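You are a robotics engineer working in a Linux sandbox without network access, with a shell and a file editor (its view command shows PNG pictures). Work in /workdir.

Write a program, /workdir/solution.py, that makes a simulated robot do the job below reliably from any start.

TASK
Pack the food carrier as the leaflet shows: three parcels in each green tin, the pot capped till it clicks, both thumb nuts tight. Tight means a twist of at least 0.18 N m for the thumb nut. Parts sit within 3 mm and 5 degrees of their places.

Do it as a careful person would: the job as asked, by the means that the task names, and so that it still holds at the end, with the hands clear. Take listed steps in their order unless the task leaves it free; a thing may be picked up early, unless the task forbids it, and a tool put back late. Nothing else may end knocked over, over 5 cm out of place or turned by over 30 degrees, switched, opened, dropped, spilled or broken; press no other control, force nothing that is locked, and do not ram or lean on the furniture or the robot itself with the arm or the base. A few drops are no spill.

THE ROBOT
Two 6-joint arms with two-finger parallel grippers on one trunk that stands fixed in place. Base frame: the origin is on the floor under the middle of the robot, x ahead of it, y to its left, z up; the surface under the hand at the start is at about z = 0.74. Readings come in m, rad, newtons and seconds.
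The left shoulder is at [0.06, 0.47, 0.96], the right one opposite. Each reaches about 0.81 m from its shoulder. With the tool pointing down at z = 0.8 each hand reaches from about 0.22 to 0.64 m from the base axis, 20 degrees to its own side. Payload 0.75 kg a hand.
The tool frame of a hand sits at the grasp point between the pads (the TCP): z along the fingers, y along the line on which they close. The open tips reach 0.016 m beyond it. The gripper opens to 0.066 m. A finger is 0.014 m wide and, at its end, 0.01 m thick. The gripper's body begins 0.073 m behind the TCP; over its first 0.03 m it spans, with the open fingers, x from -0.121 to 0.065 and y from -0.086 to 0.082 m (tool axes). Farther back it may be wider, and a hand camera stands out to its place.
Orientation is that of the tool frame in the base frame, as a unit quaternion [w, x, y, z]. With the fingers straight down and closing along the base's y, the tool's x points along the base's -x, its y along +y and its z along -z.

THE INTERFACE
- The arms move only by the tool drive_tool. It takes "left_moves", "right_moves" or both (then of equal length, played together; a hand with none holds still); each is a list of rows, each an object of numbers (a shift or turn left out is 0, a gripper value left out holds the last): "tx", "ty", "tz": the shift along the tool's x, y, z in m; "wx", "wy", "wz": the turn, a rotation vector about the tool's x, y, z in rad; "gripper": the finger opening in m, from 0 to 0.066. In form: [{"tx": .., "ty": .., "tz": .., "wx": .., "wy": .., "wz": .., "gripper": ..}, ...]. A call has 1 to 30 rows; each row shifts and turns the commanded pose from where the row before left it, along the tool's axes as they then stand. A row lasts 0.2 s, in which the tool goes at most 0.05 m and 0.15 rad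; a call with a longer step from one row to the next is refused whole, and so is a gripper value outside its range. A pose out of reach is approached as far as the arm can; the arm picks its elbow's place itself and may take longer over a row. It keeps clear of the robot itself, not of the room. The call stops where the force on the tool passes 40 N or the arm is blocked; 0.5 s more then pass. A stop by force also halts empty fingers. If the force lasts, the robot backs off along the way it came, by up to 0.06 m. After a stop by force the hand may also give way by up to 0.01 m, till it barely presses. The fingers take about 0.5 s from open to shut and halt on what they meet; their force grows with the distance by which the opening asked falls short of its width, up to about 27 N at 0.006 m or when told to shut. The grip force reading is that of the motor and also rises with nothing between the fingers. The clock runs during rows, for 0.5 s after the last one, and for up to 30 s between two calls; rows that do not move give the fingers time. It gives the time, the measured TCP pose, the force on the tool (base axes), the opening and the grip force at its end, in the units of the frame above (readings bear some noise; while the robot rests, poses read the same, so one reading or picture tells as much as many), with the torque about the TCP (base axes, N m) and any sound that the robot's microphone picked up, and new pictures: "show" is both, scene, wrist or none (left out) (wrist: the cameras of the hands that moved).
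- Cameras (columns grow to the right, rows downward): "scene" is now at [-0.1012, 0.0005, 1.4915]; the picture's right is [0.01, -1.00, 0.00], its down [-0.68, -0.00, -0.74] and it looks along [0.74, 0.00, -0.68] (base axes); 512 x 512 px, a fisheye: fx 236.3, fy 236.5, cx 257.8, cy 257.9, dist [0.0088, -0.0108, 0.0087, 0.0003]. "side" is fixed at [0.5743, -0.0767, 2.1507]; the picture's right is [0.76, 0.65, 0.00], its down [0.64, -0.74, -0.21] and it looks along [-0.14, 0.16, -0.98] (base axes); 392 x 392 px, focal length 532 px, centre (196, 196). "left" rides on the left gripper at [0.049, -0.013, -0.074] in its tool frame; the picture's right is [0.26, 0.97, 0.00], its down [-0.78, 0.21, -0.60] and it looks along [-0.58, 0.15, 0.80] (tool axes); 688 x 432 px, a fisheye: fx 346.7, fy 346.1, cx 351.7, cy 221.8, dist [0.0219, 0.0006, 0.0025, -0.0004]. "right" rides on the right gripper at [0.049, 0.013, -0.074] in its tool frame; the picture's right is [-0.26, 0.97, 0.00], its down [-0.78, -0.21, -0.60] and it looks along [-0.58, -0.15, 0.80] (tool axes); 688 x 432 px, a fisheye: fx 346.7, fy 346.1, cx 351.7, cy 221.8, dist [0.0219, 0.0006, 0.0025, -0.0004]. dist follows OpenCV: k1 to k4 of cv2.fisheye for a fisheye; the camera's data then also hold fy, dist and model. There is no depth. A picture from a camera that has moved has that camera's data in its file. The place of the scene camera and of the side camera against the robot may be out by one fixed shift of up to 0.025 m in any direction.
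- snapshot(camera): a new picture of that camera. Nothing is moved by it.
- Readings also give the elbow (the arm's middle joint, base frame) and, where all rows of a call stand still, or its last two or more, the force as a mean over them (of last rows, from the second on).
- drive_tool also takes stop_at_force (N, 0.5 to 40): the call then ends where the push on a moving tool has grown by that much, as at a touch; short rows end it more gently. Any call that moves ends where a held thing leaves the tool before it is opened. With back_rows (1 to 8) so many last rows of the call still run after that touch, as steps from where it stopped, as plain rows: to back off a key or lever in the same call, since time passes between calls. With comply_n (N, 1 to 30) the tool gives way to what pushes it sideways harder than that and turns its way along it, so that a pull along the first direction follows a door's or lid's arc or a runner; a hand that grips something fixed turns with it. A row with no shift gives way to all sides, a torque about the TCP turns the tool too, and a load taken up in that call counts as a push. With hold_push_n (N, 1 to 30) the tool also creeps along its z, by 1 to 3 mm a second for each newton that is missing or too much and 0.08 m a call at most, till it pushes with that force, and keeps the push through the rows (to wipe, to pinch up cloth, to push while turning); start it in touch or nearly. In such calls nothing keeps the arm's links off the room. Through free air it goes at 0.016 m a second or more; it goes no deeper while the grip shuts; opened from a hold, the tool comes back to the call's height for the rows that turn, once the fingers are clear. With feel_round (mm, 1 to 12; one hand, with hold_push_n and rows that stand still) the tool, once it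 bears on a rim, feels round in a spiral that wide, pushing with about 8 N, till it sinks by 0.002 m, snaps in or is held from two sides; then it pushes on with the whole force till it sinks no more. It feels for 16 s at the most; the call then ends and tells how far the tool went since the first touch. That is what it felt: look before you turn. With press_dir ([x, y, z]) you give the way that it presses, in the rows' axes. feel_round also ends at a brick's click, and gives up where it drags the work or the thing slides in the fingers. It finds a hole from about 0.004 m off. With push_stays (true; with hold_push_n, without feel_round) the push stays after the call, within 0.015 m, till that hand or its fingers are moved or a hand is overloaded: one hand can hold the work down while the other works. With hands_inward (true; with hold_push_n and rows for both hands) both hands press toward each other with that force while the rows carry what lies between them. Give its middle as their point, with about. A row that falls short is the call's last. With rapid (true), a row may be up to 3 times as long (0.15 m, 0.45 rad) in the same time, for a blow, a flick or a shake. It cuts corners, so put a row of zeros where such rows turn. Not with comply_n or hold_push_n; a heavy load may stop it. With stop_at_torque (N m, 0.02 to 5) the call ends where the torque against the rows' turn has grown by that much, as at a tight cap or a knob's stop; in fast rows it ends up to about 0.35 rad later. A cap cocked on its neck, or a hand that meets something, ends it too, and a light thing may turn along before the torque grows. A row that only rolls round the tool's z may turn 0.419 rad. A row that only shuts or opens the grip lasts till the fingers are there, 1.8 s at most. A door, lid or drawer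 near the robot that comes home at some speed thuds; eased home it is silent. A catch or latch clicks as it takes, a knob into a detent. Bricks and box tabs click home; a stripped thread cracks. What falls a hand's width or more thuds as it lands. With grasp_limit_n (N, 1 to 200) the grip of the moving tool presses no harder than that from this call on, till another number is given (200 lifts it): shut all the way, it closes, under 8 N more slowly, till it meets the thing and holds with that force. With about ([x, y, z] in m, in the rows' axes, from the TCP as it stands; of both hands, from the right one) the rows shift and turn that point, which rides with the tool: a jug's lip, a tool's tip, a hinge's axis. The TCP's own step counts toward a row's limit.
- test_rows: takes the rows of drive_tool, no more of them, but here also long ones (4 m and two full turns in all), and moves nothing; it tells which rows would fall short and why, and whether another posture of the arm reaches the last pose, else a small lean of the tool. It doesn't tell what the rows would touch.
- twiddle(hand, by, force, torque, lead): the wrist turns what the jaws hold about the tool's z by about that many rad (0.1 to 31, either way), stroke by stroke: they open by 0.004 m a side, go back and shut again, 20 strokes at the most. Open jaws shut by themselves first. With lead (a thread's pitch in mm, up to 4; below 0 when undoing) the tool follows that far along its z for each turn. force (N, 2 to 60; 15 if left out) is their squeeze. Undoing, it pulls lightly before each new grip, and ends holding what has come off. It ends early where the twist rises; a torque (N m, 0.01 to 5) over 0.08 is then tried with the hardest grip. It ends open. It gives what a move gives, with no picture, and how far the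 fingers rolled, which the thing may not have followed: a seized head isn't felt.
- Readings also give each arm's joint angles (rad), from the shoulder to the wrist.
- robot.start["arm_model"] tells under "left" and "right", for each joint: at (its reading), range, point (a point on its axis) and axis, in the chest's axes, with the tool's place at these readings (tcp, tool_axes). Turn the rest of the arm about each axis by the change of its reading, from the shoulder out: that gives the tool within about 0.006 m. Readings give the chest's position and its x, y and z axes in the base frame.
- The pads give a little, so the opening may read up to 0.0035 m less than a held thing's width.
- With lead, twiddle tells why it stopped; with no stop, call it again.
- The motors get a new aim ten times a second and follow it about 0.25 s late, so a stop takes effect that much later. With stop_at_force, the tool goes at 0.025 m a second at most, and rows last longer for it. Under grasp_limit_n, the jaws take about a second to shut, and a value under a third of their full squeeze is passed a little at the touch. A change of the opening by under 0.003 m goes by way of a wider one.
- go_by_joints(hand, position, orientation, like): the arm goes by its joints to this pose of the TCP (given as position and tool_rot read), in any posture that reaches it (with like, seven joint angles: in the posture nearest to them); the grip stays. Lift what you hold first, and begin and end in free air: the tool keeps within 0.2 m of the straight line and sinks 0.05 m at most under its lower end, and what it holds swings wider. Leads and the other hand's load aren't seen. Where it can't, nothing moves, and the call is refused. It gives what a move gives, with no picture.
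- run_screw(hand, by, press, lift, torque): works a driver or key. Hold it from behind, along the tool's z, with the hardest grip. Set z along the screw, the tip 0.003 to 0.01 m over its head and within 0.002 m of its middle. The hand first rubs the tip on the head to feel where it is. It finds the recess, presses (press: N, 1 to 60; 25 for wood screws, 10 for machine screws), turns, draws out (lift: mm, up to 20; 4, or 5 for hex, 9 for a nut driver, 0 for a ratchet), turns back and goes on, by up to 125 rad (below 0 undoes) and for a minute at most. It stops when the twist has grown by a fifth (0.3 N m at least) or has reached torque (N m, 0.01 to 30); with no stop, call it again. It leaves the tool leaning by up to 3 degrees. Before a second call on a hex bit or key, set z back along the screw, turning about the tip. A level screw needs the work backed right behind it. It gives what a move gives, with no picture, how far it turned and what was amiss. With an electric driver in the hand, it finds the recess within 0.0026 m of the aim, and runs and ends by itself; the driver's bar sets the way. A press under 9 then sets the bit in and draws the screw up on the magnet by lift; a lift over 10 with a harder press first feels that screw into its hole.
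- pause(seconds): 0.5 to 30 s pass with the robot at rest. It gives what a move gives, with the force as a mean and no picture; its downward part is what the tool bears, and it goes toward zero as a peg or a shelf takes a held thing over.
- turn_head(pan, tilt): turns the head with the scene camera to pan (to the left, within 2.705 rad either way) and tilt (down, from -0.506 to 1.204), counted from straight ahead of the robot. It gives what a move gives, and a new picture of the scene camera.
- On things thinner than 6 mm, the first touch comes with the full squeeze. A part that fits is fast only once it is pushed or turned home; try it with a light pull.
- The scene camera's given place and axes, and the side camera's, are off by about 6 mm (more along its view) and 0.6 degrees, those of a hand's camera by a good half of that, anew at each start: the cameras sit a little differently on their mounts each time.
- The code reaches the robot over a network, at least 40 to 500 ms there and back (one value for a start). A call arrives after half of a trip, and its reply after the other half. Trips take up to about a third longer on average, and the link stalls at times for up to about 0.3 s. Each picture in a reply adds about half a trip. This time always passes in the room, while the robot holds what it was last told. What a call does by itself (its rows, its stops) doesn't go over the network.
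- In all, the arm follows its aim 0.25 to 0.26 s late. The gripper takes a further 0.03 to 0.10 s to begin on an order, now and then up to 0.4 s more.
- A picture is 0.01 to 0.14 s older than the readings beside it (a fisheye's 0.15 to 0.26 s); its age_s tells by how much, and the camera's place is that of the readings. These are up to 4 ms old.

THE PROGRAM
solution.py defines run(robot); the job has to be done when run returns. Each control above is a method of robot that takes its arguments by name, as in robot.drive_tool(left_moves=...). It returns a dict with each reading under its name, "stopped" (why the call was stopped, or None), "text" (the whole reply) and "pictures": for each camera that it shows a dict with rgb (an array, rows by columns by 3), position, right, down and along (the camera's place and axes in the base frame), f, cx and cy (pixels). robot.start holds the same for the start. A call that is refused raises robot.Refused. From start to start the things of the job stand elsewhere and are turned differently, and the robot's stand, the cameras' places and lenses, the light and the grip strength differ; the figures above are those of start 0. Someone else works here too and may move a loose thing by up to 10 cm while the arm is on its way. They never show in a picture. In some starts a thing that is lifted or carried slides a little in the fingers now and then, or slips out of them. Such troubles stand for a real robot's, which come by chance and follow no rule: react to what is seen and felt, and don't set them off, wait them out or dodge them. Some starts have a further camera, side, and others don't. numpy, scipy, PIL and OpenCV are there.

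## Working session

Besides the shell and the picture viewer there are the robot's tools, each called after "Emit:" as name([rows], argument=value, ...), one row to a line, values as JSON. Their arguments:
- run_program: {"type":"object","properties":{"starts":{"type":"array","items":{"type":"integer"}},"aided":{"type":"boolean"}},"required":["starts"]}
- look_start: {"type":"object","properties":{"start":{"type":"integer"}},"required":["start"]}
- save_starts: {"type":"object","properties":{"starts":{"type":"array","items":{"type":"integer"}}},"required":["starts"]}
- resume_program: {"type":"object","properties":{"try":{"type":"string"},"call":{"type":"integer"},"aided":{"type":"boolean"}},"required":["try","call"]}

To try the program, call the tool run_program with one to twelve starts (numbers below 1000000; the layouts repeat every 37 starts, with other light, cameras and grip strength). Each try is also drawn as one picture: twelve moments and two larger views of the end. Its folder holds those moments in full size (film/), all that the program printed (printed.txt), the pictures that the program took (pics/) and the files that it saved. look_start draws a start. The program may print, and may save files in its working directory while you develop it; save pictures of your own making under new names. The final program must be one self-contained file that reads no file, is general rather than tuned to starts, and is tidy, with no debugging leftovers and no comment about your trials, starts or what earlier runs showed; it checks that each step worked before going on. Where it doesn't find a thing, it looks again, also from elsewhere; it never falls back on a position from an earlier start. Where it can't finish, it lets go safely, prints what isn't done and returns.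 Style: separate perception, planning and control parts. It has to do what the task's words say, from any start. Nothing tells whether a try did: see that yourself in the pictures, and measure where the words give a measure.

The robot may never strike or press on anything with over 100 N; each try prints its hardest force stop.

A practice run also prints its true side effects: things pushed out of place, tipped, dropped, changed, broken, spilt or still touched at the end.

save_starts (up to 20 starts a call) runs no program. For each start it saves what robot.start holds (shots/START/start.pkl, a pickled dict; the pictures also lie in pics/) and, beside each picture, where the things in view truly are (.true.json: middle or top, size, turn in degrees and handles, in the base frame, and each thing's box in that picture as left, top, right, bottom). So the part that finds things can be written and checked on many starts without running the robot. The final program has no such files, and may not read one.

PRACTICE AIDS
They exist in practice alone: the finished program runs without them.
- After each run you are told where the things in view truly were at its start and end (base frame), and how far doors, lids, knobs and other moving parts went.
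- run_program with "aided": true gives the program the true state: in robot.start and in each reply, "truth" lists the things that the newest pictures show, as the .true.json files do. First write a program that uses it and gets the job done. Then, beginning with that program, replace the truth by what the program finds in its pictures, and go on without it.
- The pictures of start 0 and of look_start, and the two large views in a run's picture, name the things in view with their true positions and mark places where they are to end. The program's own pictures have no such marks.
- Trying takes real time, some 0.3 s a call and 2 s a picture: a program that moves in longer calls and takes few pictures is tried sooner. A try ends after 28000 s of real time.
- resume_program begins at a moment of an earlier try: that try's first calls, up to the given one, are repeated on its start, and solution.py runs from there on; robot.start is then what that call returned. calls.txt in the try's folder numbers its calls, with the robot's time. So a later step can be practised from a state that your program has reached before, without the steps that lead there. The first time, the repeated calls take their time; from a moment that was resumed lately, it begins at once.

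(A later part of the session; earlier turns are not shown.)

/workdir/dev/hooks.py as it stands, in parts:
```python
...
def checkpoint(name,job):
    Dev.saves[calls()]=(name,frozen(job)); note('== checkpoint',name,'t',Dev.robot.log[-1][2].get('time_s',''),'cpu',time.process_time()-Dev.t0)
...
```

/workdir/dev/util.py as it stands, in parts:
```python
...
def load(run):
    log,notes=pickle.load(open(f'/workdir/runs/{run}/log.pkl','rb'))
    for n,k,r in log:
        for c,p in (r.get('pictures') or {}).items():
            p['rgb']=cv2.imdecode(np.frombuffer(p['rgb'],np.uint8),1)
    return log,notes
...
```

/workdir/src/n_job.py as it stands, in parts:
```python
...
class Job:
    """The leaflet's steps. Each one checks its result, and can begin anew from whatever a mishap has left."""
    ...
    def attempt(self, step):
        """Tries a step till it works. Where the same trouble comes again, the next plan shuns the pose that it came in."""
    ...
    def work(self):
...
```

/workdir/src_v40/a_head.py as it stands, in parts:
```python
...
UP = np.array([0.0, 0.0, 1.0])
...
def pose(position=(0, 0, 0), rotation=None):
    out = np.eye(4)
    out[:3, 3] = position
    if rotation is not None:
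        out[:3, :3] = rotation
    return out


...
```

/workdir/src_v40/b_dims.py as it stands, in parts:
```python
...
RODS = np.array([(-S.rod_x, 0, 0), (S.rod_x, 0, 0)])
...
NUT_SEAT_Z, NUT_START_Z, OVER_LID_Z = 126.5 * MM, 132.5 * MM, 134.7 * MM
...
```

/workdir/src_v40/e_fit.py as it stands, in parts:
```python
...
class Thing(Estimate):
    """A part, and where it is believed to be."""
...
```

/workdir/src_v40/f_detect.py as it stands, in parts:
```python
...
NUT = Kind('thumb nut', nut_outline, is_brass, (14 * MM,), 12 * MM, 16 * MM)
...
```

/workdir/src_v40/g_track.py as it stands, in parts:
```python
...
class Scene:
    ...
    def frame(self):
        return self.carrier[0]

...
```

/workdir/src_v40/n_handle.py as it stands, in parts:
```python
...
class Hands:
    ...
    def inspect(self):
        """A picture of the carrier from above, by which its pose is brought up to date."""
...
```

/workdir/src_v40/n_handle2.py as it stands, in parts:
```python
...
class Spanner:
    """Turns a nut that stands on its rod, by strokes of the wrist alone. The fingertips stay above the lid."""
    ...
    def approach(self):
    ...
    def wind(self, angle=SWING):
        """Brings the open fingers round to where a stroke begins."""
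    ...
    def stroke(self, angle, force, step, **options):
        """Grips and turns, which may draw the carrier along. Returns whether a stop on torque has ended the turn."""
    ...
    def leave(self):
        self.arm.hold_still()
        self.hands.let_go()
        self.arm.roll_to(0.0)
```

View /workdir/v/a.png

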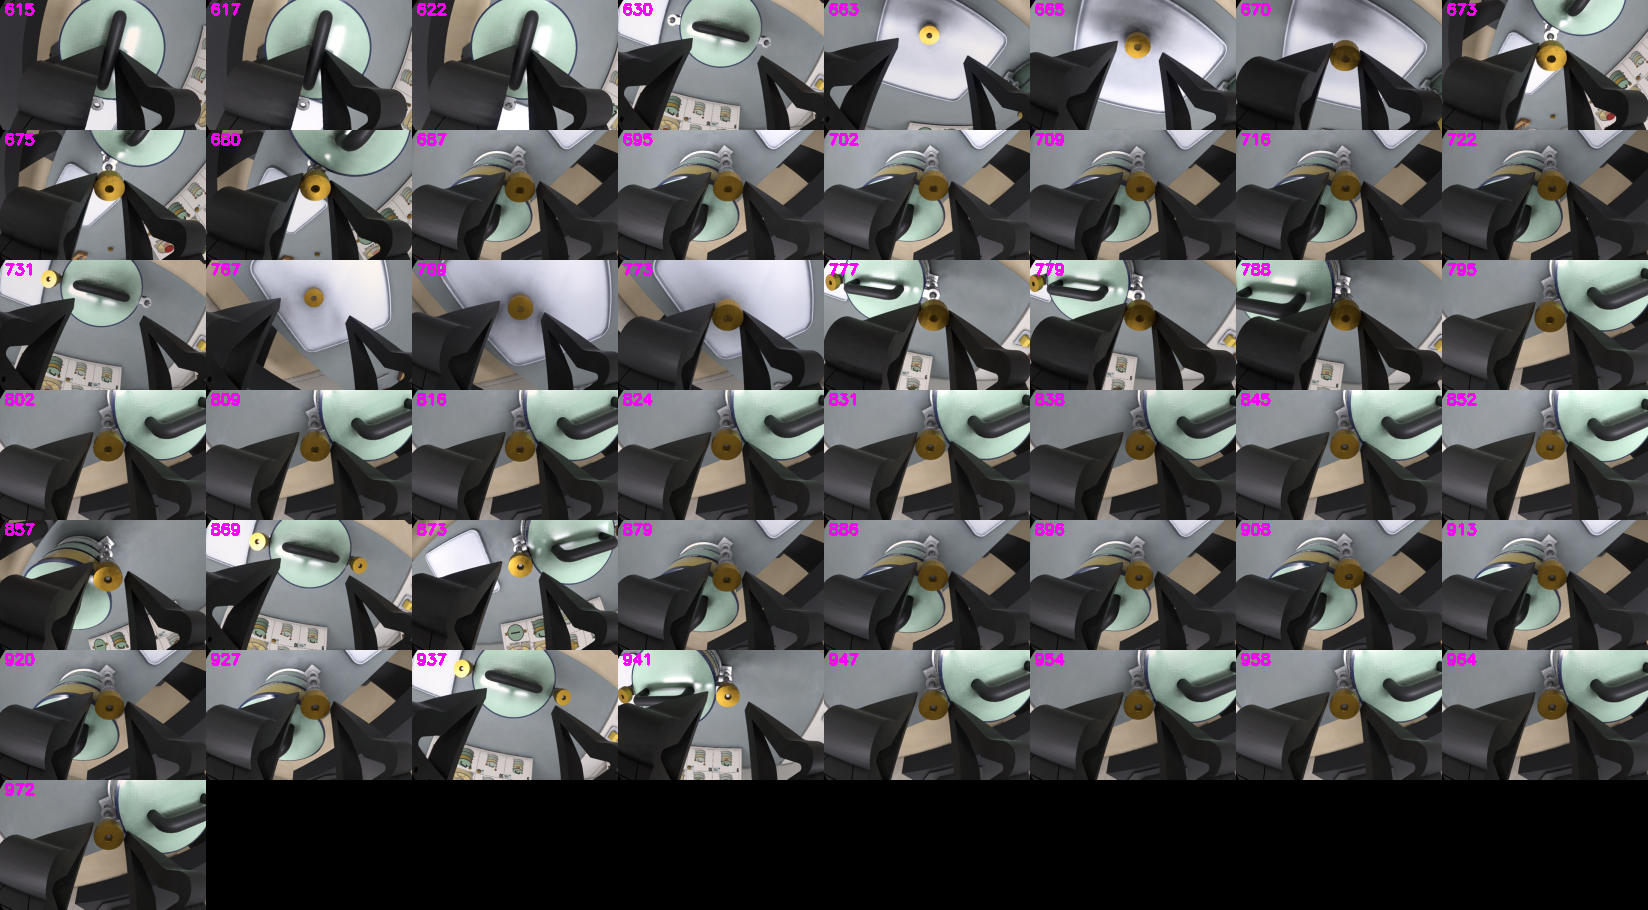

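```bash
cd /workdir && cat > dev/map.py <<'EOF'
import sys,glob,json,numpy as np
run=sys.argv[1]
calls=[l.split() for l in open(f'/workdir/runs/{run}/calls.txt')]
snaps=[c for c in calls if c[3]=='snapshot']
fs=sorted([f for f in glob.glob(f'/workdir/runs/{run}/pics/*.json') if '/000_' not in f],key=lambda f:int(f.split('/')[-1].split('_')[0]))
print(len(snaps),len(fs))
for c,f in zip(snaps,fs):
    d=json.load(open(f))
    if 'left' in f and d['position'][2]>1.0 and int(c[0])>50: print('pic',f.split('/')[-1][:3],'call',c[0],'t',c[1],np.round(np.array(d['position'])*1e3,1),'yaw %.1f'%np.degrees(np.arctan2(d['right'][1],d['right'][0])))
EOF
python3 dev/map.py 041_start1009; cat > solution.py <<'EOF'
def run(robot):
    for t in robot.start.get('truth') or []:
        if t['name'] in ('ribbed tin', 'carrier frame') or 'leaf' in t['name']: print(t['name'][-5:], t['centre'], t['yaw'], t['tilt'])
EOF
```

```text
168 168
pic 067 call 51 t 133.8 [ 357.1  317.8 1032.2] yaw 105.5
pic 076 call 59 t 145.1 [ 410.   525.7 1030.2] yaw -172.3
pic 105 call 84 t 189.2 [ 355.9  314.7 1035.3] yaw 105.5
pic 157 call 130 t 263.5 [ 356.6  317.1 1033.7] yaw 105.2
pic 188 call 158 t 312.2 [ 355.8  317.9 1034.4] yaw 105.4
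pic 240 call 206 t 396.2 [ 357.7  315.7 1032.4] yaw 105.2
pic 256 call 221 t 419.3 [ 358.4  317.9 1030.8] yaw 105.2
pic 265 call 229 t 434.3 [ 625.4  634.6 1021.4] yaw -18.5
pic 294 call 256 t 484.0 [ 358.7  314.9 1033.5] yaw 105.4
pic 328 call 288 t 543.4 [ 358.   315.6 1035.2] yaw 104.9
pic 387 call 344 t 649.8 [ 358.2  316.2 1035.6] yaw 105.2
pic 464 call 418 t 773.0 [ 358.8  315.8 1034.5] yaw 105.2
pic 473 call 426 t 784.5 [ 515.5  309.9 1021.8] yaw 140.8
pic 501 call 453 t 831.5 [ 359.5  316.8 1035.1] yaw 104.7
pic 530 call 481 t 881.1 [ 358.4  316.9 1034.1] yaw 104.8
pic 582 call 532 t 964.4 [ 357.2  315.5 1035.5] yaw 105.3
pic 595 call 544 t 984.6 [ 356.7  315.3 1035.1] yaw 105.4
pic 615 call 564 t 1018.2 [ 380.8  333.8 1028.4] yaw 14.3
pic 617 call 566 t 1020.8 [ 382.2  332.8 1019.3] yaw 14.5
pic 622 call 570 t 1027.5 [ 381.5  332.9 1000.9] yaw 14.5
pic 630 call 578 t 1042.8 [ 358.6  315.7 1034.4] yaw 105.0
pic 673 call 620 t 1108.7 [ 354.1  288.8 1009.3] yaw 30.3
pic 675 call 622 t 1110.9 [ 354.6  285.  1005.6] yaw 30.5
pic 731 call 676 t 1227.4 [ 358.2  316.7 1035.5] yaw 105.0
pic 777 call 721 t 1308.5 [ 327.2  386.5 1007.1] yaw 104.1
pic 779 call 723 t 1310.7 [ 327.1  384.9 1004.1] yaw 104.3
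pic 869 call 810 t 1493.5 [ 356.3  315.1 1034.4] yaw 104.8
pic 937 call 877 t 1601.4 [ 354.1  319.2 1032.8] yaw 105.0
```

Emit:
resume_program(try="041_start1009", call=810, aided=true)

```text
start 1009: the program ran to its end; ended at 1490 s after 0 calls; force stops 0; side effects: none; picture: runs/042_start1009/film.png
truly, at the start (base frame, m): carrier frame middle [0.375, 0.319, 0.809], turned -88.0 degrees; ribbed tin middle [0.409, 0.57, 0.759], turned -90.0 degrees; steamed leaf parcel middle [0.334, 0.113, 0.753], turned -94.0 degrees; steamed leaf parcel middle [0.393, 0.106, 0.753], turned -101.0 degrees; steamed leaf parcel middle [0.453, 0.099, 0.753], turned -95.0 degrees; ribbed tin middle [0.615, 0.61, 0.759], turned -112.0 degrees; steamed leaf parcel middle [0.356, 0.02, 0.753], turned 43.0 degrees; steamed leaf parcel middle [0.542, -0.031, 0.749], turned -12.0 degrees; steamed leaf parcel middle [0.641, -0.037, 0.749], turned -85.0 degrees; sauce tin middle [0.565, 0.352, 0.759], turned -88.0 degrees; chilli paste pot middle [0.342, -0.109, 0.753], turned 10.0 degrees; carrier lid middle [0.586, 0.125, 0.762], turned -90.0 degrees; pot cap middle [0.503, -0.148, 0.745], turned 22.0 degrees; thumb nut middle [0.657, -0.163, 0.748], turned -70.0 degrees; thumb nut middle [0.469, -0.217, 0.748], turned 156.0 degrees; parcel tray middle [0.388, 0.059, 0.745], turned -97.0 degrees
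truly, at the end (base frame, m): carrier frame middle [0.338, 0.282, 0.809], turned -145.0 degrees; ribbed tin middle [0.338, 0.282, 0.766], turned -145.0 degrees; steamed leaf parcel middle [0.338, 0.284, 0.76], turned -145.0 degrees; steamed leaf parcel middle [0.356, 0.254, 0.76], turned -145.0 degrees; steamed leaf parcel middle [0.317, 0.311, 0.76], turned -145.0 degrees; ribbed tin middle [0.338, 0.281, 0.805], turned -145.0 degrees; steamed leaf parcel middle [0.338, 0.282, 0.799], turned -145.0 degrees; steamed leaf parcel middle [0.358, 0.253, 0.8], turned -145.0 degrees; steamed leaf parcel middle [0.315, 0.311, 0.797], turned -142.0 degrees; sauce tin middle [0.338, 0.283, 0.848], turned -147.0 degrees; chilli paste pot middle [0.338, 0.283, 0.846], turned -90.0 degrees; carrier lid middle [0.409, 0.138, 0.761], turned -6.0 degrees; pot cap middle [0.339, 0.287, 0.856], turned -40.0 degrees; thumb nut middle [0.394, 0.348, 0.75], turned -19.0 degrees; thumb nut middle [0.515, 0.225, 0.752], turned 9.0 degrees; press cradle middle [0.4, -0.34, 0.748], turned -90.0 degrees
frame [0.338, 0.282, 0.809] -145.0 0
d tin [0.338, 0.282, 0.766] -145.0 0
arcel [0.338, 0.284, 0.76] -145.0 0
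arcel [0.356, 0.254, 0.76] -145.0 0
arcel [0.317, 0.311, 0.76] -145.0 0
d tin [0.338, 0.281, 0.805] -145.0 3
arcel [0.338, 0.282, 0.799] -145.0 3
arcel [0.358, 0.253, 0.8] -145.0 3
arcel [0.315, 0.311, 0.797] -142.0 3
```

```bash
cd /workdir && sed -n 810,880p runs/041_start1009/calls.txt | awk '{printf "%s:%s:%s ", $1,$2,substr($4,1,5)}'; cat src/n_handle2.py
```

```text
810:1493.5:snaps 811:1495.5:drive 812:1495.7:test_ 813:1499.2:drive 814:1499.4:snaps 815:1502.0:drive 816:1502.9:drive 817:1504.2:drive 818:1505.1:drive 819:1507.4:drive 820:1507.6:snaps 821:1508.8:drive 822:1510.1:drive 823:1520.2:drive 824:1521.5:drive 825:1522.3:drive 826:1525.8:drive 827:1526.0:snaps 828:1527.4:drive 829:1528.2:drive 830:1529.2:drive 831:1530.0:drive 832:1531.3:drive 833:1539.4:drive 834:1541.5:drive 835:1542.4:drive 836:1545.9:drive 837:1546.1:snaps 838:1547.5:drive 839:1548.5:drive 840:1549.4:drive 841:1550.3:drive 842:1551.6:drive 843:1555.0:drive 844:1556.3:drive 845:1557.2:drive 846:1558.4:drive 847:1560.1:drive 848:1560.2:snaps 849:1561.5:drive 850:1562.6:drive 851:1563.4:drive 852:1564.3:drive 853:1564.5:snaps 854:1566.0:drive 855:1567.2:drive 856:1571.1:drive 857:1572.4:drive 858:1573.3:drive 859:1574.6:drive 860:1574.8:snaps 861:1576.2:drive 862:1577.5:drive 863:1580.8:drive 864:1582.1:drive 865:1583.0:drive 866:1584.3:drive 867:1584.5:snaps 868:1586.2:drive 869:1589.7:drive 870:1590.5:drive 871:1591.8:drive 872:1594.0:drive 873:1595.9:drive 874:1597.7:drive 875:1597.9:test_ 876:1601.2:drive 877:1601.4:snaps 878:1603.4:drive 879:1603.5:test_ 880:1606.2:drive 

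# ======================================================================================
# Control: turning a nut
# ======================================================================================

class Spanner:
    """Turns a nut that stands on its rod, by strokes of the wrist alone. The fingertips stay above the lid."""

    SWING, MOST_STROKES = 2.6, 14
    LIGHT_GRIP, FIRM_GRIP = 20, 28
    SNUG, TIGHT = 0.12, 0.21

    def __init__(self, hands, nut):
        self.hands, self.arm, self.nut, self.frame = hands, hands.arm, nut, hands.scene.frame

    @property
    def height(self):
        return self.nut.position[2] - self.frame.position[2]

    @property
    def grip_point(self):
        return np.r_[self.nut.position[:2], self.frame.position[2] + max(self.height + 5 * MM, OVER_LID_Z)]

    @property
    def tips(self):
        return apply(self.arm.pose, (0, 0, FINGERTIP_Z))

    def find_nut(self):
        if not refit_from(SMALL_SHIFTS, self.arm.look(), [self.nut], spread_of(2, 1.5, 0.2, 1)):
            raise Trouble('the thumb nut is not where it was')
        note_thing('nut', self.nut, self.height * 1e3)  #dev

    def approach(self):
        def above(height):
            return tool_down(self.grip_point + UP * (FINGERTIP_Z + height), outward)

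        outward = self.hands.reach.outward(self.nut.position)
        self.hands.travel(above(25 * MM), opening=38 * MM)
        self.find_nut()
        self.hands.settle(above(20 * MM), 1.5 * MM)
        self.hands.lower(above(0.5 * MM))
        self.arm.relax()

    def centre(self):
        """Brings the fingertips round the nut. Friction may swallow a correction, so more follow, but none toward the lid."""
        if np.linalg.norm(self.grip_point - self.tips) > 0.7 * MM:
            self.arm.trim(0.8 * (self.grip_point - self.tips))
        for _ in range(3):
            x, y, z = self.grip_point - self.tips
            if np.hypot(x, y) < 2.2 * MM and self.tips[2] > self.frame.position[2] + OVER_LID_Z - 1.2 * MM:
                break
            self.arm.trim(0.7 * np.array([x, y, max(z, 0.0)]))

    def wind(self, angle=SWING):
        """Brings the open fingers round to where a stroke begins."""
        self.arm.grip(32 * MM)
        self.centre()
        self.arm.roll_to(angle)
        self.hands.check()
        self.find_nut()
        self.centre()

    def stroke(self, angle, force, step, **options):
        """Grips and turns, which may draw the carrier along. Returns whether a stop on torque has ended the turn."""
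        arm = self.arm
        arm.grip(0.0, grasp_limit_n=force)
        if arm.opening < HANDLING[NUT].widths[0]:
            raise Trouble('the fingers missed the thumb nut')
        arm.roll_to(max(arm.aim[5] - angle, -self.SWING), step, **options)
        note('   j6', float(arm.joints[5] / DEG), 'tq', float(arm.twist * 1e3), 'sq', arm.squeeze, truths('thumb nut', 'carrier frame', 'carrier lid'))  #dev
        drawn = (self.tips - self.nut.position) * (1, 1, 0)
        self.nut.pose = shifted(self.nut.pose, unit(drawn) * max(0.0, np.linalg.norm(drawn) - 1 * MM))
        if 'torque' in (arm.stopped or ''):
            return True
        self.hands.check()
        return False

    def run_down(self, height):
        """Turns the nut down to this height over the frame's foot. Returns whether it has got snug before that."""
        stops = 0
        for _ in range(self.MOST_STROKES):
            self.wind()
            angle = 2 * np.pi * (self.height - height) / THREAD_PITCH
            is_snug = stops == 2 or (stops == 1 and self.height < NUT_SEAT_Z + 0.5 * MM)
            if is_snug or angle < 1.5:
                return is_snug
            stops = stops + 1 if self.stroke(angle, self.LIGHT_GRIP, 0.2, stop_at_torque=self.SNUG) else 0
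        raise Trouble('the thumb nut does not go down')

    def ease_off(self):
        self.wind(-np.pi / 4)
        self.stroke(-np.pi, self.FIRM_GRIP, 0.2)

    def tighten(self):
        """Turns till the twist is reached twice running. The wrist springs back after a stop, so a plain stroke comes last."""
        stops = 0
        for _ in range(self.MOST_STROKES // 2):
            self.wind()
            if stops == 2:
                return self.stroke(0.9, self.FIRM_GRIP, 0.07)
            stops = stops + 1 if self.stroke(1.7, self.FIRM_GRIP, 0.07, stop_at_torque=self.TIGHT) else 0
        raise Trouble('the thumb nut does not get tight')

    def leave(self):
        self.arm.hold_still()
        self.hands.let_go()
        self.arm.roll_to(0.0)
```

```bash
cd /workdir && cp final_041.py solution.py && export OMP_NUM_THREADS=1 OPENBLAS_NUM_THREADS=1 && cat > dev/drift2.py <<'EOF'
import pickle,glob,sys,numpy as np
np.set_printoptions(precision=1,suppress=True,linewidth=200)
for f in sorted(glob.glob('/workdir/runs/03[13457]_start*/log.pkl')):
    D=pickle.load(open(f,'rb')); L=D['log']
    if len(L)<800 or not L[5][2].get('truth'): continue
    steps={c:int(n.split()[1]) for c,(n,_) in D['saves'].items() if n.startswith('step')}
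    rows=[];tilts={}
    for i,(n,k,r) in enumerate(L):
        T=r.get('truth') or []
        st=steps[max([c for c in steps if c<=i] or [min(steps)])]
        for t in T:
            if t['name']=='carrier frame' and st>=13: tilts[st]=max(tilts.get(st,0),t['tilt'])
        z=.804
        for tin in [t for t in T if t['name']=='ribbed tin' and abs(t['centre'][2]-z)<.004]:
            a=np.radians(tin['yaw']); ax=np.array([np.cos(a),np.sin(a)])
            if ax[1]<0: ax=-ax
            P=[np.subtract(t['centre'],tin['centre'])[:2]*1e3 for t in T if 'leaf parcel' in t['name'] and abs(t['centre'][2]-z+.006)<.003 and np.hypot(*np.subtract(t['centre'],tin['centre'])[:2])<.05]
            if len(P)==3: rows.append((st,np.mean(P,0)@ax))
    if not rows: continue
    R=np.array(rows); out=[]
    for s in (13,15,16,17):
        v=R[R[:,0]==s,1]
        out+= [np.mean(h) if len(h) else np.nan for h in np.array_split(v,2)]
    print(f.split('/')[-2][:3]+'_'+f.split('start')[-1][:3],np.array(out),'tilts',list(tilts.values()))
EOF
python3 dev/drift2.py; python3 dev/map.py 041_start1011 | awk 'NR>8' | cut -c1-70
```

```text
031_231 [-0.7 -1.2 -1.7 -1.2 -1.8 -1.4 -1.6 -1.4] tilts [0, 0, 0, 0, 0]
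031_242 [-0.3 -0.3 -0.  -0.1 -0.  -0.3 -0.3 -0.1] tilts [0, 0, 0, 0, 0]
031_243 [ 0.  -0.3 -0.2 -0.3 -0.1 -0.6 -0.2 -0.5] tilts [0, 0, 0, 0, 0]
031_246 [ 0.3 -0.2 -0.4 -0.1 -0.3  0.1  0.  -0.1] tilts [0, 0, 0, 0, 0]
033_223 [-0.3 -0.2 -0.7 -0.2 -0.3 -0.3 -0.4 -0.1] tilts [0, 0, 0, 0, 0]
033_225 [-0.7 -0.7 -0.5 -0.7 -0.8 -1.  -1.2 -1. ] tilts [0, 0, 0, 0, 0]
033_241 [ 0.3  0.2  0.4  0.3  0.  -0.  -0.3 -0.1] tilts [0, 0, 0, 0, 0]
033_248 [-0.8 -1.2 -1.1 -0.8 -0.7 -0.8 -1.1 -0.9] tilts [0, 0, 0, 0, 0]
033_252 [-0.8 -1.3 -1.4 -1.  -1.4 -1.4 -1.7 -1.3] tilts [0, 0, 0, 0, 0]
033_257 [ 0.8  0.4 -0.2  0.2  0.2  0.5  0.5  0.5] tilts [0, 0, 0, 0, 0]
034_298 [-0.1  0.2  0.6  0.2  0.3  0.3 -0.1 -0. ] tilts [0, 0, 0, 0, 0]
034_300 [-0.6 -0.6 -1.  -0.6 -0.7 -1.2 -1.4 -1.5] tilts [0, 0, 0, 0, 0]
034_303 [-0.3 -0.1  0.4 -0.1 -0.2 -0.1 -0.3 -0.2] tilts [0, 0, 0, 0, 0]
034_304 [0.7 0.5 0.3 0.5 0.7 0.7 0.7 0.7] tilts [0, 0, 0, 0, 0]
034_309 [ 0.7  0.4  0.2  0.5 -0.3 -0.2  0.3  0. ] tilts [0, 0, 0, 0, 0]
034_310 [-1.  -1.3 -1.3 -1.1 -1.5 -1.4 -1.2 -1.5] tilts [1, 0, 0, 0, 0]
034_323 [-0.6 -0.4 -0.5 -0.4 -0.3 -0.4 -0.1  0.7] tilts [0, 0, 0, 0, 0]
035_370 [-0.1 -0.1 -0.1  0.   0.3 -0.  -0.  -0. ] tilts [0, 0, 0, 0, 0]
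035_375 [-0.3  0.1  0.  -0.2  0.1 -0.3 -0.6 -0.3] tilts [0, 0, 0, 1, 0]
035_376 [-0.7 -0.1 -0.5 -0.4 -0.4 -0.  -0.2 -0.7] tilts [0, 0, 0, 0, 0]
035_382 [ 0.3 -0.2 -0.2 -0.2 -0.4  0.1 -0.3  0.1] tilts [0, 0, 0, 0, 0]
035_398 [-0.2  0.1  0.1 -0.1 -0.3  0.1  0.1  0. ] tilts [0, 0, 0, 0, 0]
037_417 [ 0.7  0.4 -0.2  0.5  0.4  0.6  0.4 -0.3] tilts [0, 0, 0, 0, 0]
037_434 [0.4 1.9 nan nan nan nan nan nan] tilts [0]
037_436 [-0.3 -0.4 -0.6 -0.5 -1.3 -0.6 -0.8 -1.4] tilts [0, 0, 0, 0, 0]
037_438 [-0.4 -0.   0.1 -0.  -0.3 -0.3 -0.1 -0.3] tilts [1, 0, 0, 1, 0]
037_439 [-0.4 -0.2 -0.2  0.2 -0.4 -0.2  0.2  0.1] tilts [1, 0, 0, 0, 0]
037_440 [0.7 0.6 0.6 0.6 0.8 0.5 0.5 1.1] tilts [0, 0, 0, 0, 0]
037_441 [1.  1.5 1.9 1.5 1.1 1.2 1.6 1.6] tilts [0, 0, 0, 0, 0]
037_443 [ 0.3  0.1  0.1  0.1 -0.  -0.4 -0.4 -0.4] tilts [0, 0, 0, 0, 0]
pic 265 call 230 t 402.7 [ 342.   184.8 1023.3] yaw 105.0
pic 274 call 239 t 418.0 [ 651.2  553.4 1025.6] yaw -26.6
pic 306 call 268 t 467.8 [ 342.5  185.4 1022.6] yaw 104.8
pic 361 call 320 t 552.1 [ 341.8  184.3 1024.1] yaw 105.0
pic 413 call 370 t 631.8 [ 342.3  184.6 1024.5] yaw 104.4
pic 429 call 385 t 653.0 [ 340.4  185.9 1022.1] yaw 103.1
pic 482 call 436 t 734.4 [ 342.7  186.1 1023.8] yaw 103.3
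pic 490 call 444 t 747.2 [ 520.6  325.  1010.8] yaw 37.6
pic 518 call 471 t 791.9 [ 342.7  186.4 1022.8] yaw 103.3
pic 576 call 527 t 886.7 [ 343.1  185.9 1023.8] yaw 103.3
pic 628 call 577 t 962.6 [ 343.4  185.1 1023.7] yaw 103.1
pic 640 call 589 t 981.6 [ 342.3  187.2 1023.5] yaw 103.4
pic 685 call 632 t 1057.4 [ 342.4  185.6 1024.5] yaw 103.6
pic 729 call 675 t 1125.5 [ 383.8  159.4 1015.1] yaw -17.3
pic 731 call 677 t 1127.3 [ 383.1  160.  1011.5] yaw -16.9
pic 788 call 732 t 1243.7 [ 341.5  188.3 1022.7] yaw 103.4
pic 831 call 774 t 1313.8 [ 354.7  318.5 1015.8] yaw 11.2
pic 833 call 776 t 1315.8 [ 353.1  315.5 1011.3] yaw 11.3
pic 918 call 859 t 1482.9 [ 343.2  184.7 1023.6] yaw 102.4
pic 980 call 920 t 1575.5 [ 341.3  189.8 1022.1] yaw 102.8
```

```bash
cd /workdir && cat src/m_arm.py; python3 -c "
import cv2,numpy as np
ims=[cv2.imread(f'runs/041_start1009/pics/{k}_left.png')[60:380,170:560] for k in (879,886,896,908,913,920,927,947)]
cv2.imwrite('v/a.png',np.vstack([np.hstack(ims[:4]),np.hstack(ims[4:])]))"
```

```text
# ======================================================================================
# Control: moving an arm
# ======================================================================================

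class Trouble(Exception):
    """A step did not go as planned."""


class Missing(Exception):
    """A part is nowhere to be seen."""


class Arm:
    """Moves one arm along true poses of its tool, and keeps what it last reported."""

    ROW_KEYS = ('tx', 'ty', 'tz', 'wx', 'wy', 'wz')
    ROW_SHIFT, ROW_TURN, MOST_ROWS = 28 * MM, 0.09, 30
    EASING = (0.57, 0.86, 1.0)

    def __init__(self, robot, name):
        start = robot.start
        self.robot, self.name, self.clicks = robot, name, 0
        chest = pose(start['chest position'], Rotation.from_matrix(np.array(start['chest axes']).T).as_matrix())
        self.chain = Chain(start['arm_model'][name], chest)
        self._read(start)
        self.camera = HandCamera(self.chain, start['pictures'][name], self.joints)
        self.aim, self.lead = self.joints, np.zeros(6)

    def _read(self, reply):
        joints = np.array(reply[f'{self.name}_joint angles'])[self.chain.used]
        tool, jacobian = self.chain.forward(joints)
        self.joints = joints + np.linalg.pinv(jacobian[:3]) @ (reply[f'{self.name}_position'] - tool[:3, 3])
        self.opening, self.squeeze = reply[f'{self.name}_grip_width'], reply[f'{self.name}_finger_force']
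        self.stopped = reply.get('stopped') or ('fell short' if 'hand out of reach' in reply.get('text', '') else None)
        self.clicks += any(sound in str(reply.get('heard')) for sound in ('snap', 'click'))
        self.bearing = reply[f'{self.name}_force'][2]
        self.twist = -dot(np.array(reply[f'{self.name}_wrist_torque']), tool[:3, 2])
        self.force, self.text = np.array(reply[f'{self.name}_force']), reply.get('text', '')  #dev

    @property
    def pose(self):
        return self.chain.true_forward(self.joints)[0]

    @property
    def aimed(self):
        return self.chain.true_forward(self.aim)[0]

    def rebase(self):
        """From now on, moves are counted from where the tool has got to."""
        self.aim = self.joints

    def _span(self, step):
        """How many rows a step takes at the full pace."""
        return max(np.linalg.norm(step[:3]) / self.ROW_SHIFT, np.linalg.norm(step[3:]) / self.ROW_TURN, 1e-6)

    def _spaced(self, leg, pace):
        """The poses of a leg, one a row, with a gentle start and stop."""
        steps = [difference(b, a) for a, b in zip(leg, leg[1:])]
        way = np.r_[0, np.cumsum([self._span(step) for step in steps])]
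        shares = np.linspace(0, 1, int(np.ceil(way[-1] / pace)) + 1)[1:]
        places = np.interp(way[-1] * shares * (0.3 + 0.7 * shares * (3 - 2 * shares)), way, np.arange(len(leg)))
        return [nudged(leg[k], steps[k] * (place - k)) for place in places for k in [min(int(place), len(steps) - 1)]]

    def _command(self, joints, lead):
        """The pose to ask for. Friction makes each joint trail, the shoulder more the farther the arm reaches."""
        reach = flat_distance(self.chain.forward(joints)[0][:3, 3], self.chain.shoulder)
        return self.chain.forward(joints + lead * np.array([0.1, 0.1 + 1.35 * reach, 0.4, 0.08, 0.2, 0.12]) * DEG)[0]

    def _commands(self, legs, pace):
        """The poses to ask for along these legs, each a list of poses, and the aim and lead that they leave."""
        aim, lead, tool = self.aim, self.lead, self.aimed
        commands = [self._command(aim, lead)]
        for leg in legs:
            for tool in self._spaced([tool, *leg], pace):
                joints = self.chain.solve(tool, aim)
                if joints is None or np.abs(joints - aim).max() > 0.45:
                    raise Trouble(f'the {self.name} arm has no smooth way there')
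                aim, lead = joints, np.clip(lead + (joints - aim) / (0.05 * DEG), -1, 1)
                last = commands[-1]
                step = difference(self._command(aim, lead), last)
                count = int(np.ceil(self._span(step) / (1.4 * pace)))
                commands += [nudged(last, step * share) for share in np.linspace(0, 1, count + 1)[1:]]
        step = difference(commands[-1], commands[-2])
        commands[-1:] = [nudged(commands[-2], step * share) for share in self.EASING]
        return commands, aim, lead

    def _rows(self, commands):
        steps = [inverse(a) @ b for a, b in zip(commands, commands[1:])]
        return [dict(zip(self.ROW_KEYS, map(float, np.r_[step[:3, 3], rotvec_of(step)]))) for step in steps]

    def reaches(self, *legs):
        """Whether the robot says that it can follow these legs."""
        try:
            commands = self._commands(legs, 1.0)[0]
            picks = np.unique(np.rint(np.linspace(0, len(commands) - 1, self.MOST_ROWS + 1)).astype(int))
            reply = self.robot.test_rows(**{f'{self.name}_moves': self._rows([commands[k] for k in picks])})
        except (Trouble, self.robot.Refused):
            return False
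        note('test', reply['text'][:300] if 'every row is in reach' not in reply['text'] else 'ok')  #dev
        return 'every row is in reach' in reply['text']

    def _drive(self, rows, **options):
        for first in range(0, len(rows), self.MOST_ROWS):
            try:
                self._read(self.robot.drive_tool(**{f'{self.name}_moves': rows[first:first + self.MOST_ROWS]}, **options))
            except self.robot.Refused as refusal:
                self.stopped = f'was refused: {refusal}'
            note_move(self)  #dev
            if self.stopped:
                self.rebase()
                break

    def follow(self, *legs, pace=1.0, opening=None, **options):
        commands, self.aim, self.lead = self._commands(legs, pace)
        rows = self._rows(commands)
        if opening is not None:
            rows[0]['gripper'] = opening
        self._drive(rows + [{}], **options)

    def move(self, *goals, **options):
        self.follow(*([goal] for goal in goals), **options)

    def trim(self, shift):
        """Shifts the pose that is asked for, with no regard to friction."""
        self._drive([dict(zip(self.ROW_KEYS, map(float, shift @ self.pose[:3, :3])))])

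    def relax(self):
        """Takes back what was asked for on account of friction, so that the joints do not creep on."""
        commands, self.lead = [self._command(self.aim, lead) for lead in (self.lead, np.zeros(6))], np.zeros(6)
        self._drive(self._rows(commands))
        self.rebase()

    def roll_to(self, angle, step=0.4, **options):
        """Turns the last joint alone."""
        count = int(np.ceil(abs(self.aim[5] - angle) / step))
        rows = [{'wz': float(self.aim[5] - angle) / count} for _ in range(count)]
        self.aim = np.r_[self.aim[:5], angle]
        self._drive(rows + [{}], **options)

    def hold_still(self):
        """Takes new readings at rest, and counts further moves from there."""
        self._drive([{}])
        self.rebase()

    def grip(self, opening, **options):
        self._drive([{'gripper': opening}, {}], **options)

    def open_to(self, opening):
        if abs(self.opening - opening) > 1.5 * MM:
            self.grip(opening)

    def look(self):
        rgb = self.robot.snapshot(camera=self.name)['pictures'][self.name]['rgb']
        picture = Picture(self.camera, rgb, self.joints, self.opening)
        note_picture(picture)  #dev
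        return picture
```

View /workdir/v/a.png

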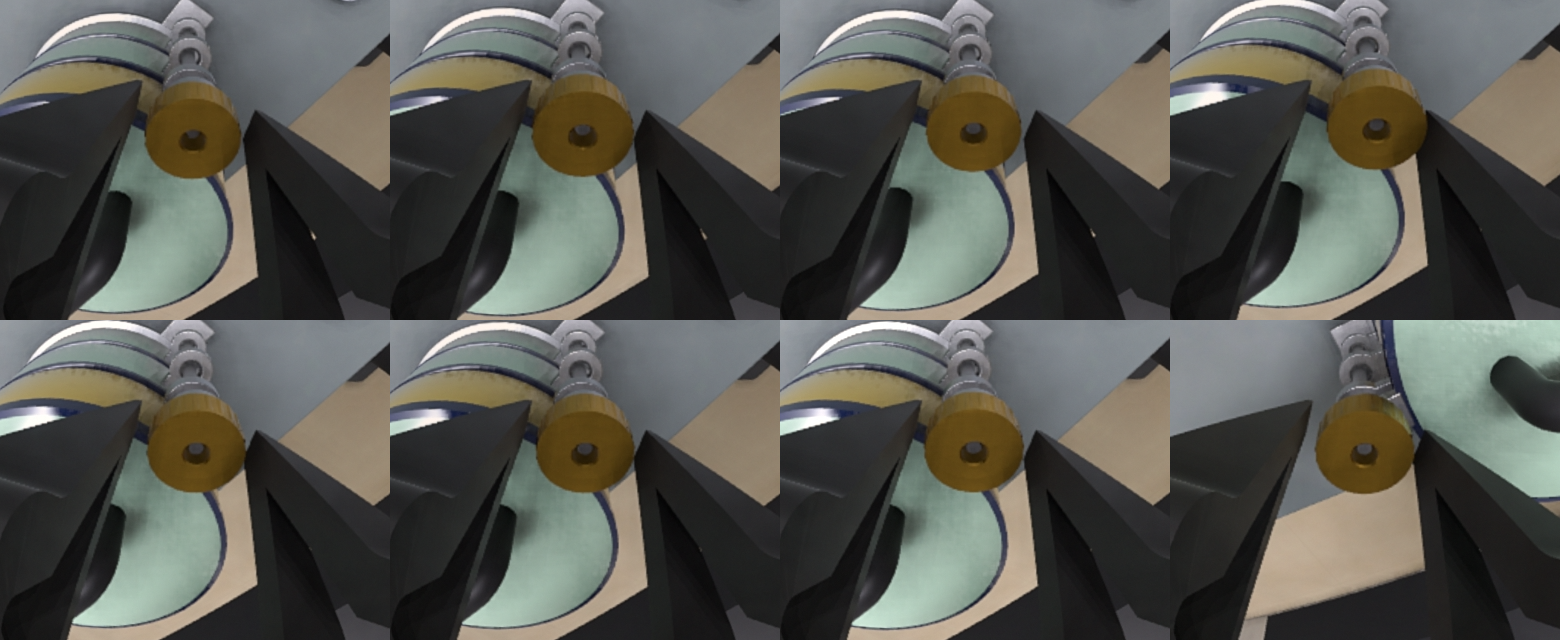

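```bash
cd /workdir && export OMP_NUM_THREADS=1 OPENBLAS_NUM_THREADS=1 && cat > dev/rock.py <<'EOF'
import pickle,glob,sys,numpy as np
np.set_printoptions(precision=1,suppress=True,linewidth=200)
for f in sorted(glob.glob('/workdir/runs/03[3457]_start*/log.pkl')):
    D=pickle.load(open(f,'rb')); L=D['log']
    if len(L)<800 or not L[5][2].get('truth'): continue
    steps={c:int(n.split()[1]) for c,(n,_) in D['saves'].items() if n.startswith('step')}
    out=[]
    for i,(n,k,r) in enumerate(L):
        T=r.get('truth') or []
        st=steps[max([c for c in steps if c<=i] or [min(steps)])]
        if st<13 or n!='drive_tool': continue
        for t in T:
            if t['name']=='carrier frame' and (t['tilt']>0 or t['centre'][2]>0.8094):
                rows=k.get('left_moves',[{}]); kind='roll' if 'wz' in rows[0] and 'tx' not in rows[0] else 'grip%.0f'%(rows[0]['gripper']*1e3) if 'gripper' in rows[0] else 'move'
                out.append(f"{i}/s{st}:{kind}{'!' if r.get('stopped') else ''}:t{t['tilt']}z{t['centre'][2]*1e3-809:.0f}")
    print(f.split('/')[-2][:3]+'_'+f.split('start')[-1][:3],len(out),' '.join(out[:9]))
EOF
python3 dev/rock.py
```

```text
033_223 0 
033_225 0 
033_241 0 
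033_248 0 
033_252 0 
033_257 0 
034_298 0 
034_300 0 
034_303 0 
034_304 0 
034_309 0 
034_310 1 664/s13:roll:t1z1
034_323 0 
035_370 0 
035_375 1 853/s16:roll:t1z1
035_376 0 
035_382 0 
035_398 1 761/s13:roll:t0z1
037_417 0 
037_434 1 762/s13:roll:t0z1
037_436 0 
037_438 2 693/s13:roll:t1z1 888/s16:roll:t1z1
037_439 1 745/s13:roll:t1z1
037_440 0 
037_441 0 
037_443 0 
```

```bash
cd /workdir && cat bx.sh && cat > dev/cycle.py <<'EOF'
def body(robot):
    job = Job(robot)
    job.work()
    for cycle in range(2):
        checkpoint(f'step {20 + 3 * cycle}', job)
        for rod, angles in ((RODS[0], (5.2, 5.2)), (RODS[1], (3.6,))):
            job.hands.inspect()
            spanner = Spanner(job.hands, Thing(NUT, job.scene.frame.pose @ pose(rod + UP * NUT_SEAT_Z)))
            spanner.approach()
            for angle in angles:
                spanner.wind(-spanner.SWING)
                spanner.stroke(-angle, spanner.FIRM_GRIP, 0.2)
            spanner.leave()
        for k in (0, 1):
            checkpoint(f'step {21 + k + 3 * cycle}', job)
            job.attempt(functools.partial(job.tighten, RODS[k]))
    job.hands.inspect()
EOF
./bx.sh dev/cycle.py; tail -25 solution.py | head -8; grep -c "def body" solution.py
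```

```text
#!/bin/bash
cd /workdir; cat src/a_head.py src/b_dims.py src/k_chain.py src/c_pictures.py src/d_outlines.py src/e_fit.py src/f_detect.py src/g_*.py $(ls src/l_*.py src/m_*.py src/n_*.py 2>/dev/null) dev/hooks.py "$@" > solution.py; python3 -c "import ast;ast.parse(open('/workdir/solution.py').read())"
    except Exception: note(traceback.format_exc()); print(calls(),[l for l in Dev.lines if 'checkpoint' in l][-1:],traceback.format_exc().splitlines()[-1])
    finally: dump()
def odd_lines(text):
    import re
    return [l for l in text.split('\n') if not re.match(r'(left|right)_(pos|tool|force|wrist|grip|finger|joint|elbow|mean)|time_s|chest|head pan|.*joints allow',l)]
def truths(*names):
    T=[r['truth'] for n,k,r in Dev.robot.log if r.get('truth')]
    return ' '.join(f"{t['name'][-3:]}{[round(x*1e3) for x in t['centre']]}y{t['yaw']:.0f}t{t['tilt']}" for t in (T[-1] if T else []) if t['name'] in names and t['centre'][2]>0.8)
1
```

Emit:
run_program(starts=[1009,1011], aided=true)

```text
start 1009: the program ran to its end; ended at 1991 s after 1120 calls; force stops 0; side effects: fc nut1 is still touched; picture: runs/043_start1009/film.png
truly, at the start (base frame, m): carrier frame middle [0.375, 0.319, 0.809], turned -88.0 degrees; ribbed tin middle [0.409, 0.57, 0.759], turned -90.0 degrees; steamed leaf parcel middle [0.334, 0.113, 0.753], turned -94.0 degrees; steamed leaf parcel middle [0.393, 0.106, 0.753], turned -101.0 degrees; steamed leaf parcel middle [0.453, 0.099, 0.753], turned -95.0 degrees; ribbed tin middle [0.615, 0.61, 0.759], turned -112.0 degrees; steamed leaf parcel middle [0.356, 0.02, 0.753], turned 43.0 degrees; steamed leaf parcel middle [0.542, -0.031, 0.749], turned -12.0 degrees; steamed leaf parcel middle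 [0.641, -0.037, 0.749], turned -85.0 degrees; sauce tin middle [0.565, 0.352, 0.759], turned -88.0 degrees; chilli paste pot middle [0.342, -0.109, 0.753], turned 10.0 degrees; carrier lid middle [0.586, 0.125, 0.762], turned -90.0 degrees; pot cap middle [0.503, -0.148, 0.745], turned 22.0 degrees; thumb nut middle [0.657, -0.163, 0.748], turned -70.0 degrees; thumb nut middle [0.469, -0.217, 0.748], turned 156.0 degrees; parcel tray middle [0.388, 0.059, 0.745], turned -97.0 degrees
truly, at the end (base frame, m): carrier frame middle [0.363, 0.313, 0.81], turned -94.0 degrees; ribbed tin middle [0.362, 0.314, 0.766], turned -94.0 degrees; steamed leaf parcel middle [0.362, 0.314, 0.76], turned -96.0 degrees; steamed leaf parcel middle [0.396, 0.311, 0.76], turned -95.0 degrees; steamed leaf parcel middle [0.328, 0.316, 0.76], turned -94.0 degrees; ribbed tin middle [0.363, 0.313, 0.804], turned -94.0 degrees; steamed leaf parcel middle [0.363, 0.314, 0.798], turned 86.0 degrees; steamed leaf parcel middle [0.397, 0.31, 0.798], turned -94.0 degrees; steamed leaf parcel middle [0.329, 0.318, 0.798], turned 86.0 degrees; sauce tin middle [0.363, 0.314, 0.842], turned -94.0 degrees; chilli paste pot middle [0.364, 0.315, 0.84], turned -34.0 degrees; carrier lid middle [0.363, 0.314, 0.883], turned 86.0 degrees; pot cap middle [0.364, 0.315, 0.851], turned 104.0 degrees; thumb nut middle [0.369, 0.393, 0.874], turned 177.0 degrees; thumb nut middle [0.357, 0.235, 0.875], turned -163.0 degrees; parcel tray middle [0.388, 0.059, 0.745], turned -97.0 degrees
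The carrier is packed: the cap has clicked and both thumb nuts are tight.
1120 ['1103 == checkpoint step 23 t 1965.20 cpu 188.97'] <run_path>.Trouble: the left arm stopped in row 12 (left hand): the held thing left the tool; the commanded pose is now the measured one

start 1011: the program ran to its end; ended at 2308 s after 1287 calls; force stops 0; side effects: fc nut0 is still touched; picture: runs/043_start1011/film.png
truly, at the start (base frame, m): carrier frame middle [0.364, 0.193, 0.809], turned 94.0 degrees; ribbed tin middle [0.387, 0.412, 0.759], turned -90.0 degrees; steamed leaf parcel middle [0.339, 0.027, 0.753], turned -87.0 degrees; steamed leaf parcel middle [0.403, 0.015, 0.753], turned -103.0 degrees; steamed leaf parcel middle [0.459, 0.027, 0.753], turned -88.0 degrees; ribbed tin middle [0.636, 0.541, 0.759], turned 37.0 degrees; steamed leaf parcel middle [0.322, -0.169, 0.749], turned -152.0 degrees; steamed leaf parcel middle [0.327, -0.252, 0.749], turned -121.0 degrees; steamed leaf parcel middle [0.459, -0.067, 0.753], turned -92.0 degrees; sauce tin middle [0.564, 0.253, 0.759], turned -94.0 degrees; chilli paste pot middle [0.429, -0.262, 0.753], turned -84.0 degrees; carrier lid middle [0.583, 0.042, 0.762], turned -90.0 degrees; pot cap middle [0.45, -0.177, 0.745], turned 144.0 degrees; thumb nut middle [0.534, -0.118, 0.748], turned -52.0 degrees; thumb nut middle [0.542, -0.188, 0.748], turned 111.0 degrees; parcel tray middle [0.399, -0.02, 0.745], turned -90.0 degrees
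truly, at the end (base frame, m): carrier frame middle [0.355, 0.196, 0.81], turned 84.0 degrees; ribbed tin middle [0.355, 0.194, 0.767], turned 84.0 degrees; steamed leaf parcel middle [0.356, 0.194, 0.761], turned -97.0 degrees; steamed leaf parcel middle [0.322, 0.199, 0.761], turned -96.0 degrees; steamed leaf parcel middle [0.389, 0.19, 0.761], turned -97.0 degrees; ribbed tin middle [0.354, 0.196, 0.805], turned 84.0 degrees; steamed leaf parcel middle [0.388, 0.192, 0.799], turned 83.0 degrees; steamed leaf parcel middle [0.321, 0.2, 0.799], turned 84.0 degrees; steamed leaf parcel middle [0.354, 0.196, 0.799], turned -96.0 degrees; sauce tin middle [0.355, 0.197, 0.843], turned -97.0 degrees; chilli paste pot middle [0.355, 0.198, 0.841], turned 27.0 degrees; carrier lid middle [0.355, 0.197, 0.884], turned -96.0 degrees; pot cap middle [0.355, 0.198, 0.852], turned 100.0 degrees; thumb nut middle [0.346, 0.119, 0.877], turned 112.0 degrees; thumb nut middle [0.364, 0.276, 0.873], turned 177.0 degrees; parcel tray middle [0.404, -0.012, 0.745], turned -91.0 degrees
The carrier is packed: the cap has clicked and both thumb nuts are tight.
1287 ['1269 == checkpoint step 20 t 2275.90 cpu 304.30'] <run_path>.Trouble: the left arm stopped in row 27 (left hand): the held thing left the tool; the commanded pose is now the measured one
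```

```bash
cd /workdir && cp final_041.py solution.py && export OMP_NUM_THREADS=1 OPENBLAS_NUM_THREADS=1 && sed -i 's#03\[13457\]_start#043_start#; s#for s in (13,15,16,17)#for s in (8,13,15,16,17,20,21,22)#' dev/drift2.py && sed -i 's#03\[3457\]_start#043_start#; s#out\[:9\]#out[:20]#' dev/rock.py && python3 dev/drift2.py; python3 dev/rock.py; grep -h TROUBLE runs/043_*/notes.txt | cut -c1-140; md5sum solution.py
```

```text
043_100 [-0.3 -0.3  0.3  0.3  0.   0.2  0.3  0.4  0.5  0.8  0.   0.2  0.9  0.9  0.7  0.8] tilts [0, 0, 0, 0, 0, 0, 0, 0, 1]
043_101 [0.7 0.7 0.7 0.3 0.  0.2 0.1 0.1 0.  0.  0.  0.  nan nan nan nan] tilts [0, 0, 0, 1, 0, 2]
043_100 1 1120/s23:roll!:t1z1
043_101 3 1181/s16:roll:t1z1 1187/s16:roll:t0z1 1287/s20:roll!:t2z1
173 TROUBLE the parcel has slipped out of the fingers
 63 TROUBLE the green tin is not where it was
780 TROUBLE the thumb nut has slipped out of the fingers
863 TROUBLE the thumb nut has slipped out of the fingers
962 TROUBLE the thumb nut has slipped out of the fingers
67454a74c6405a6033d648e2298d3c8e  solution.py
```

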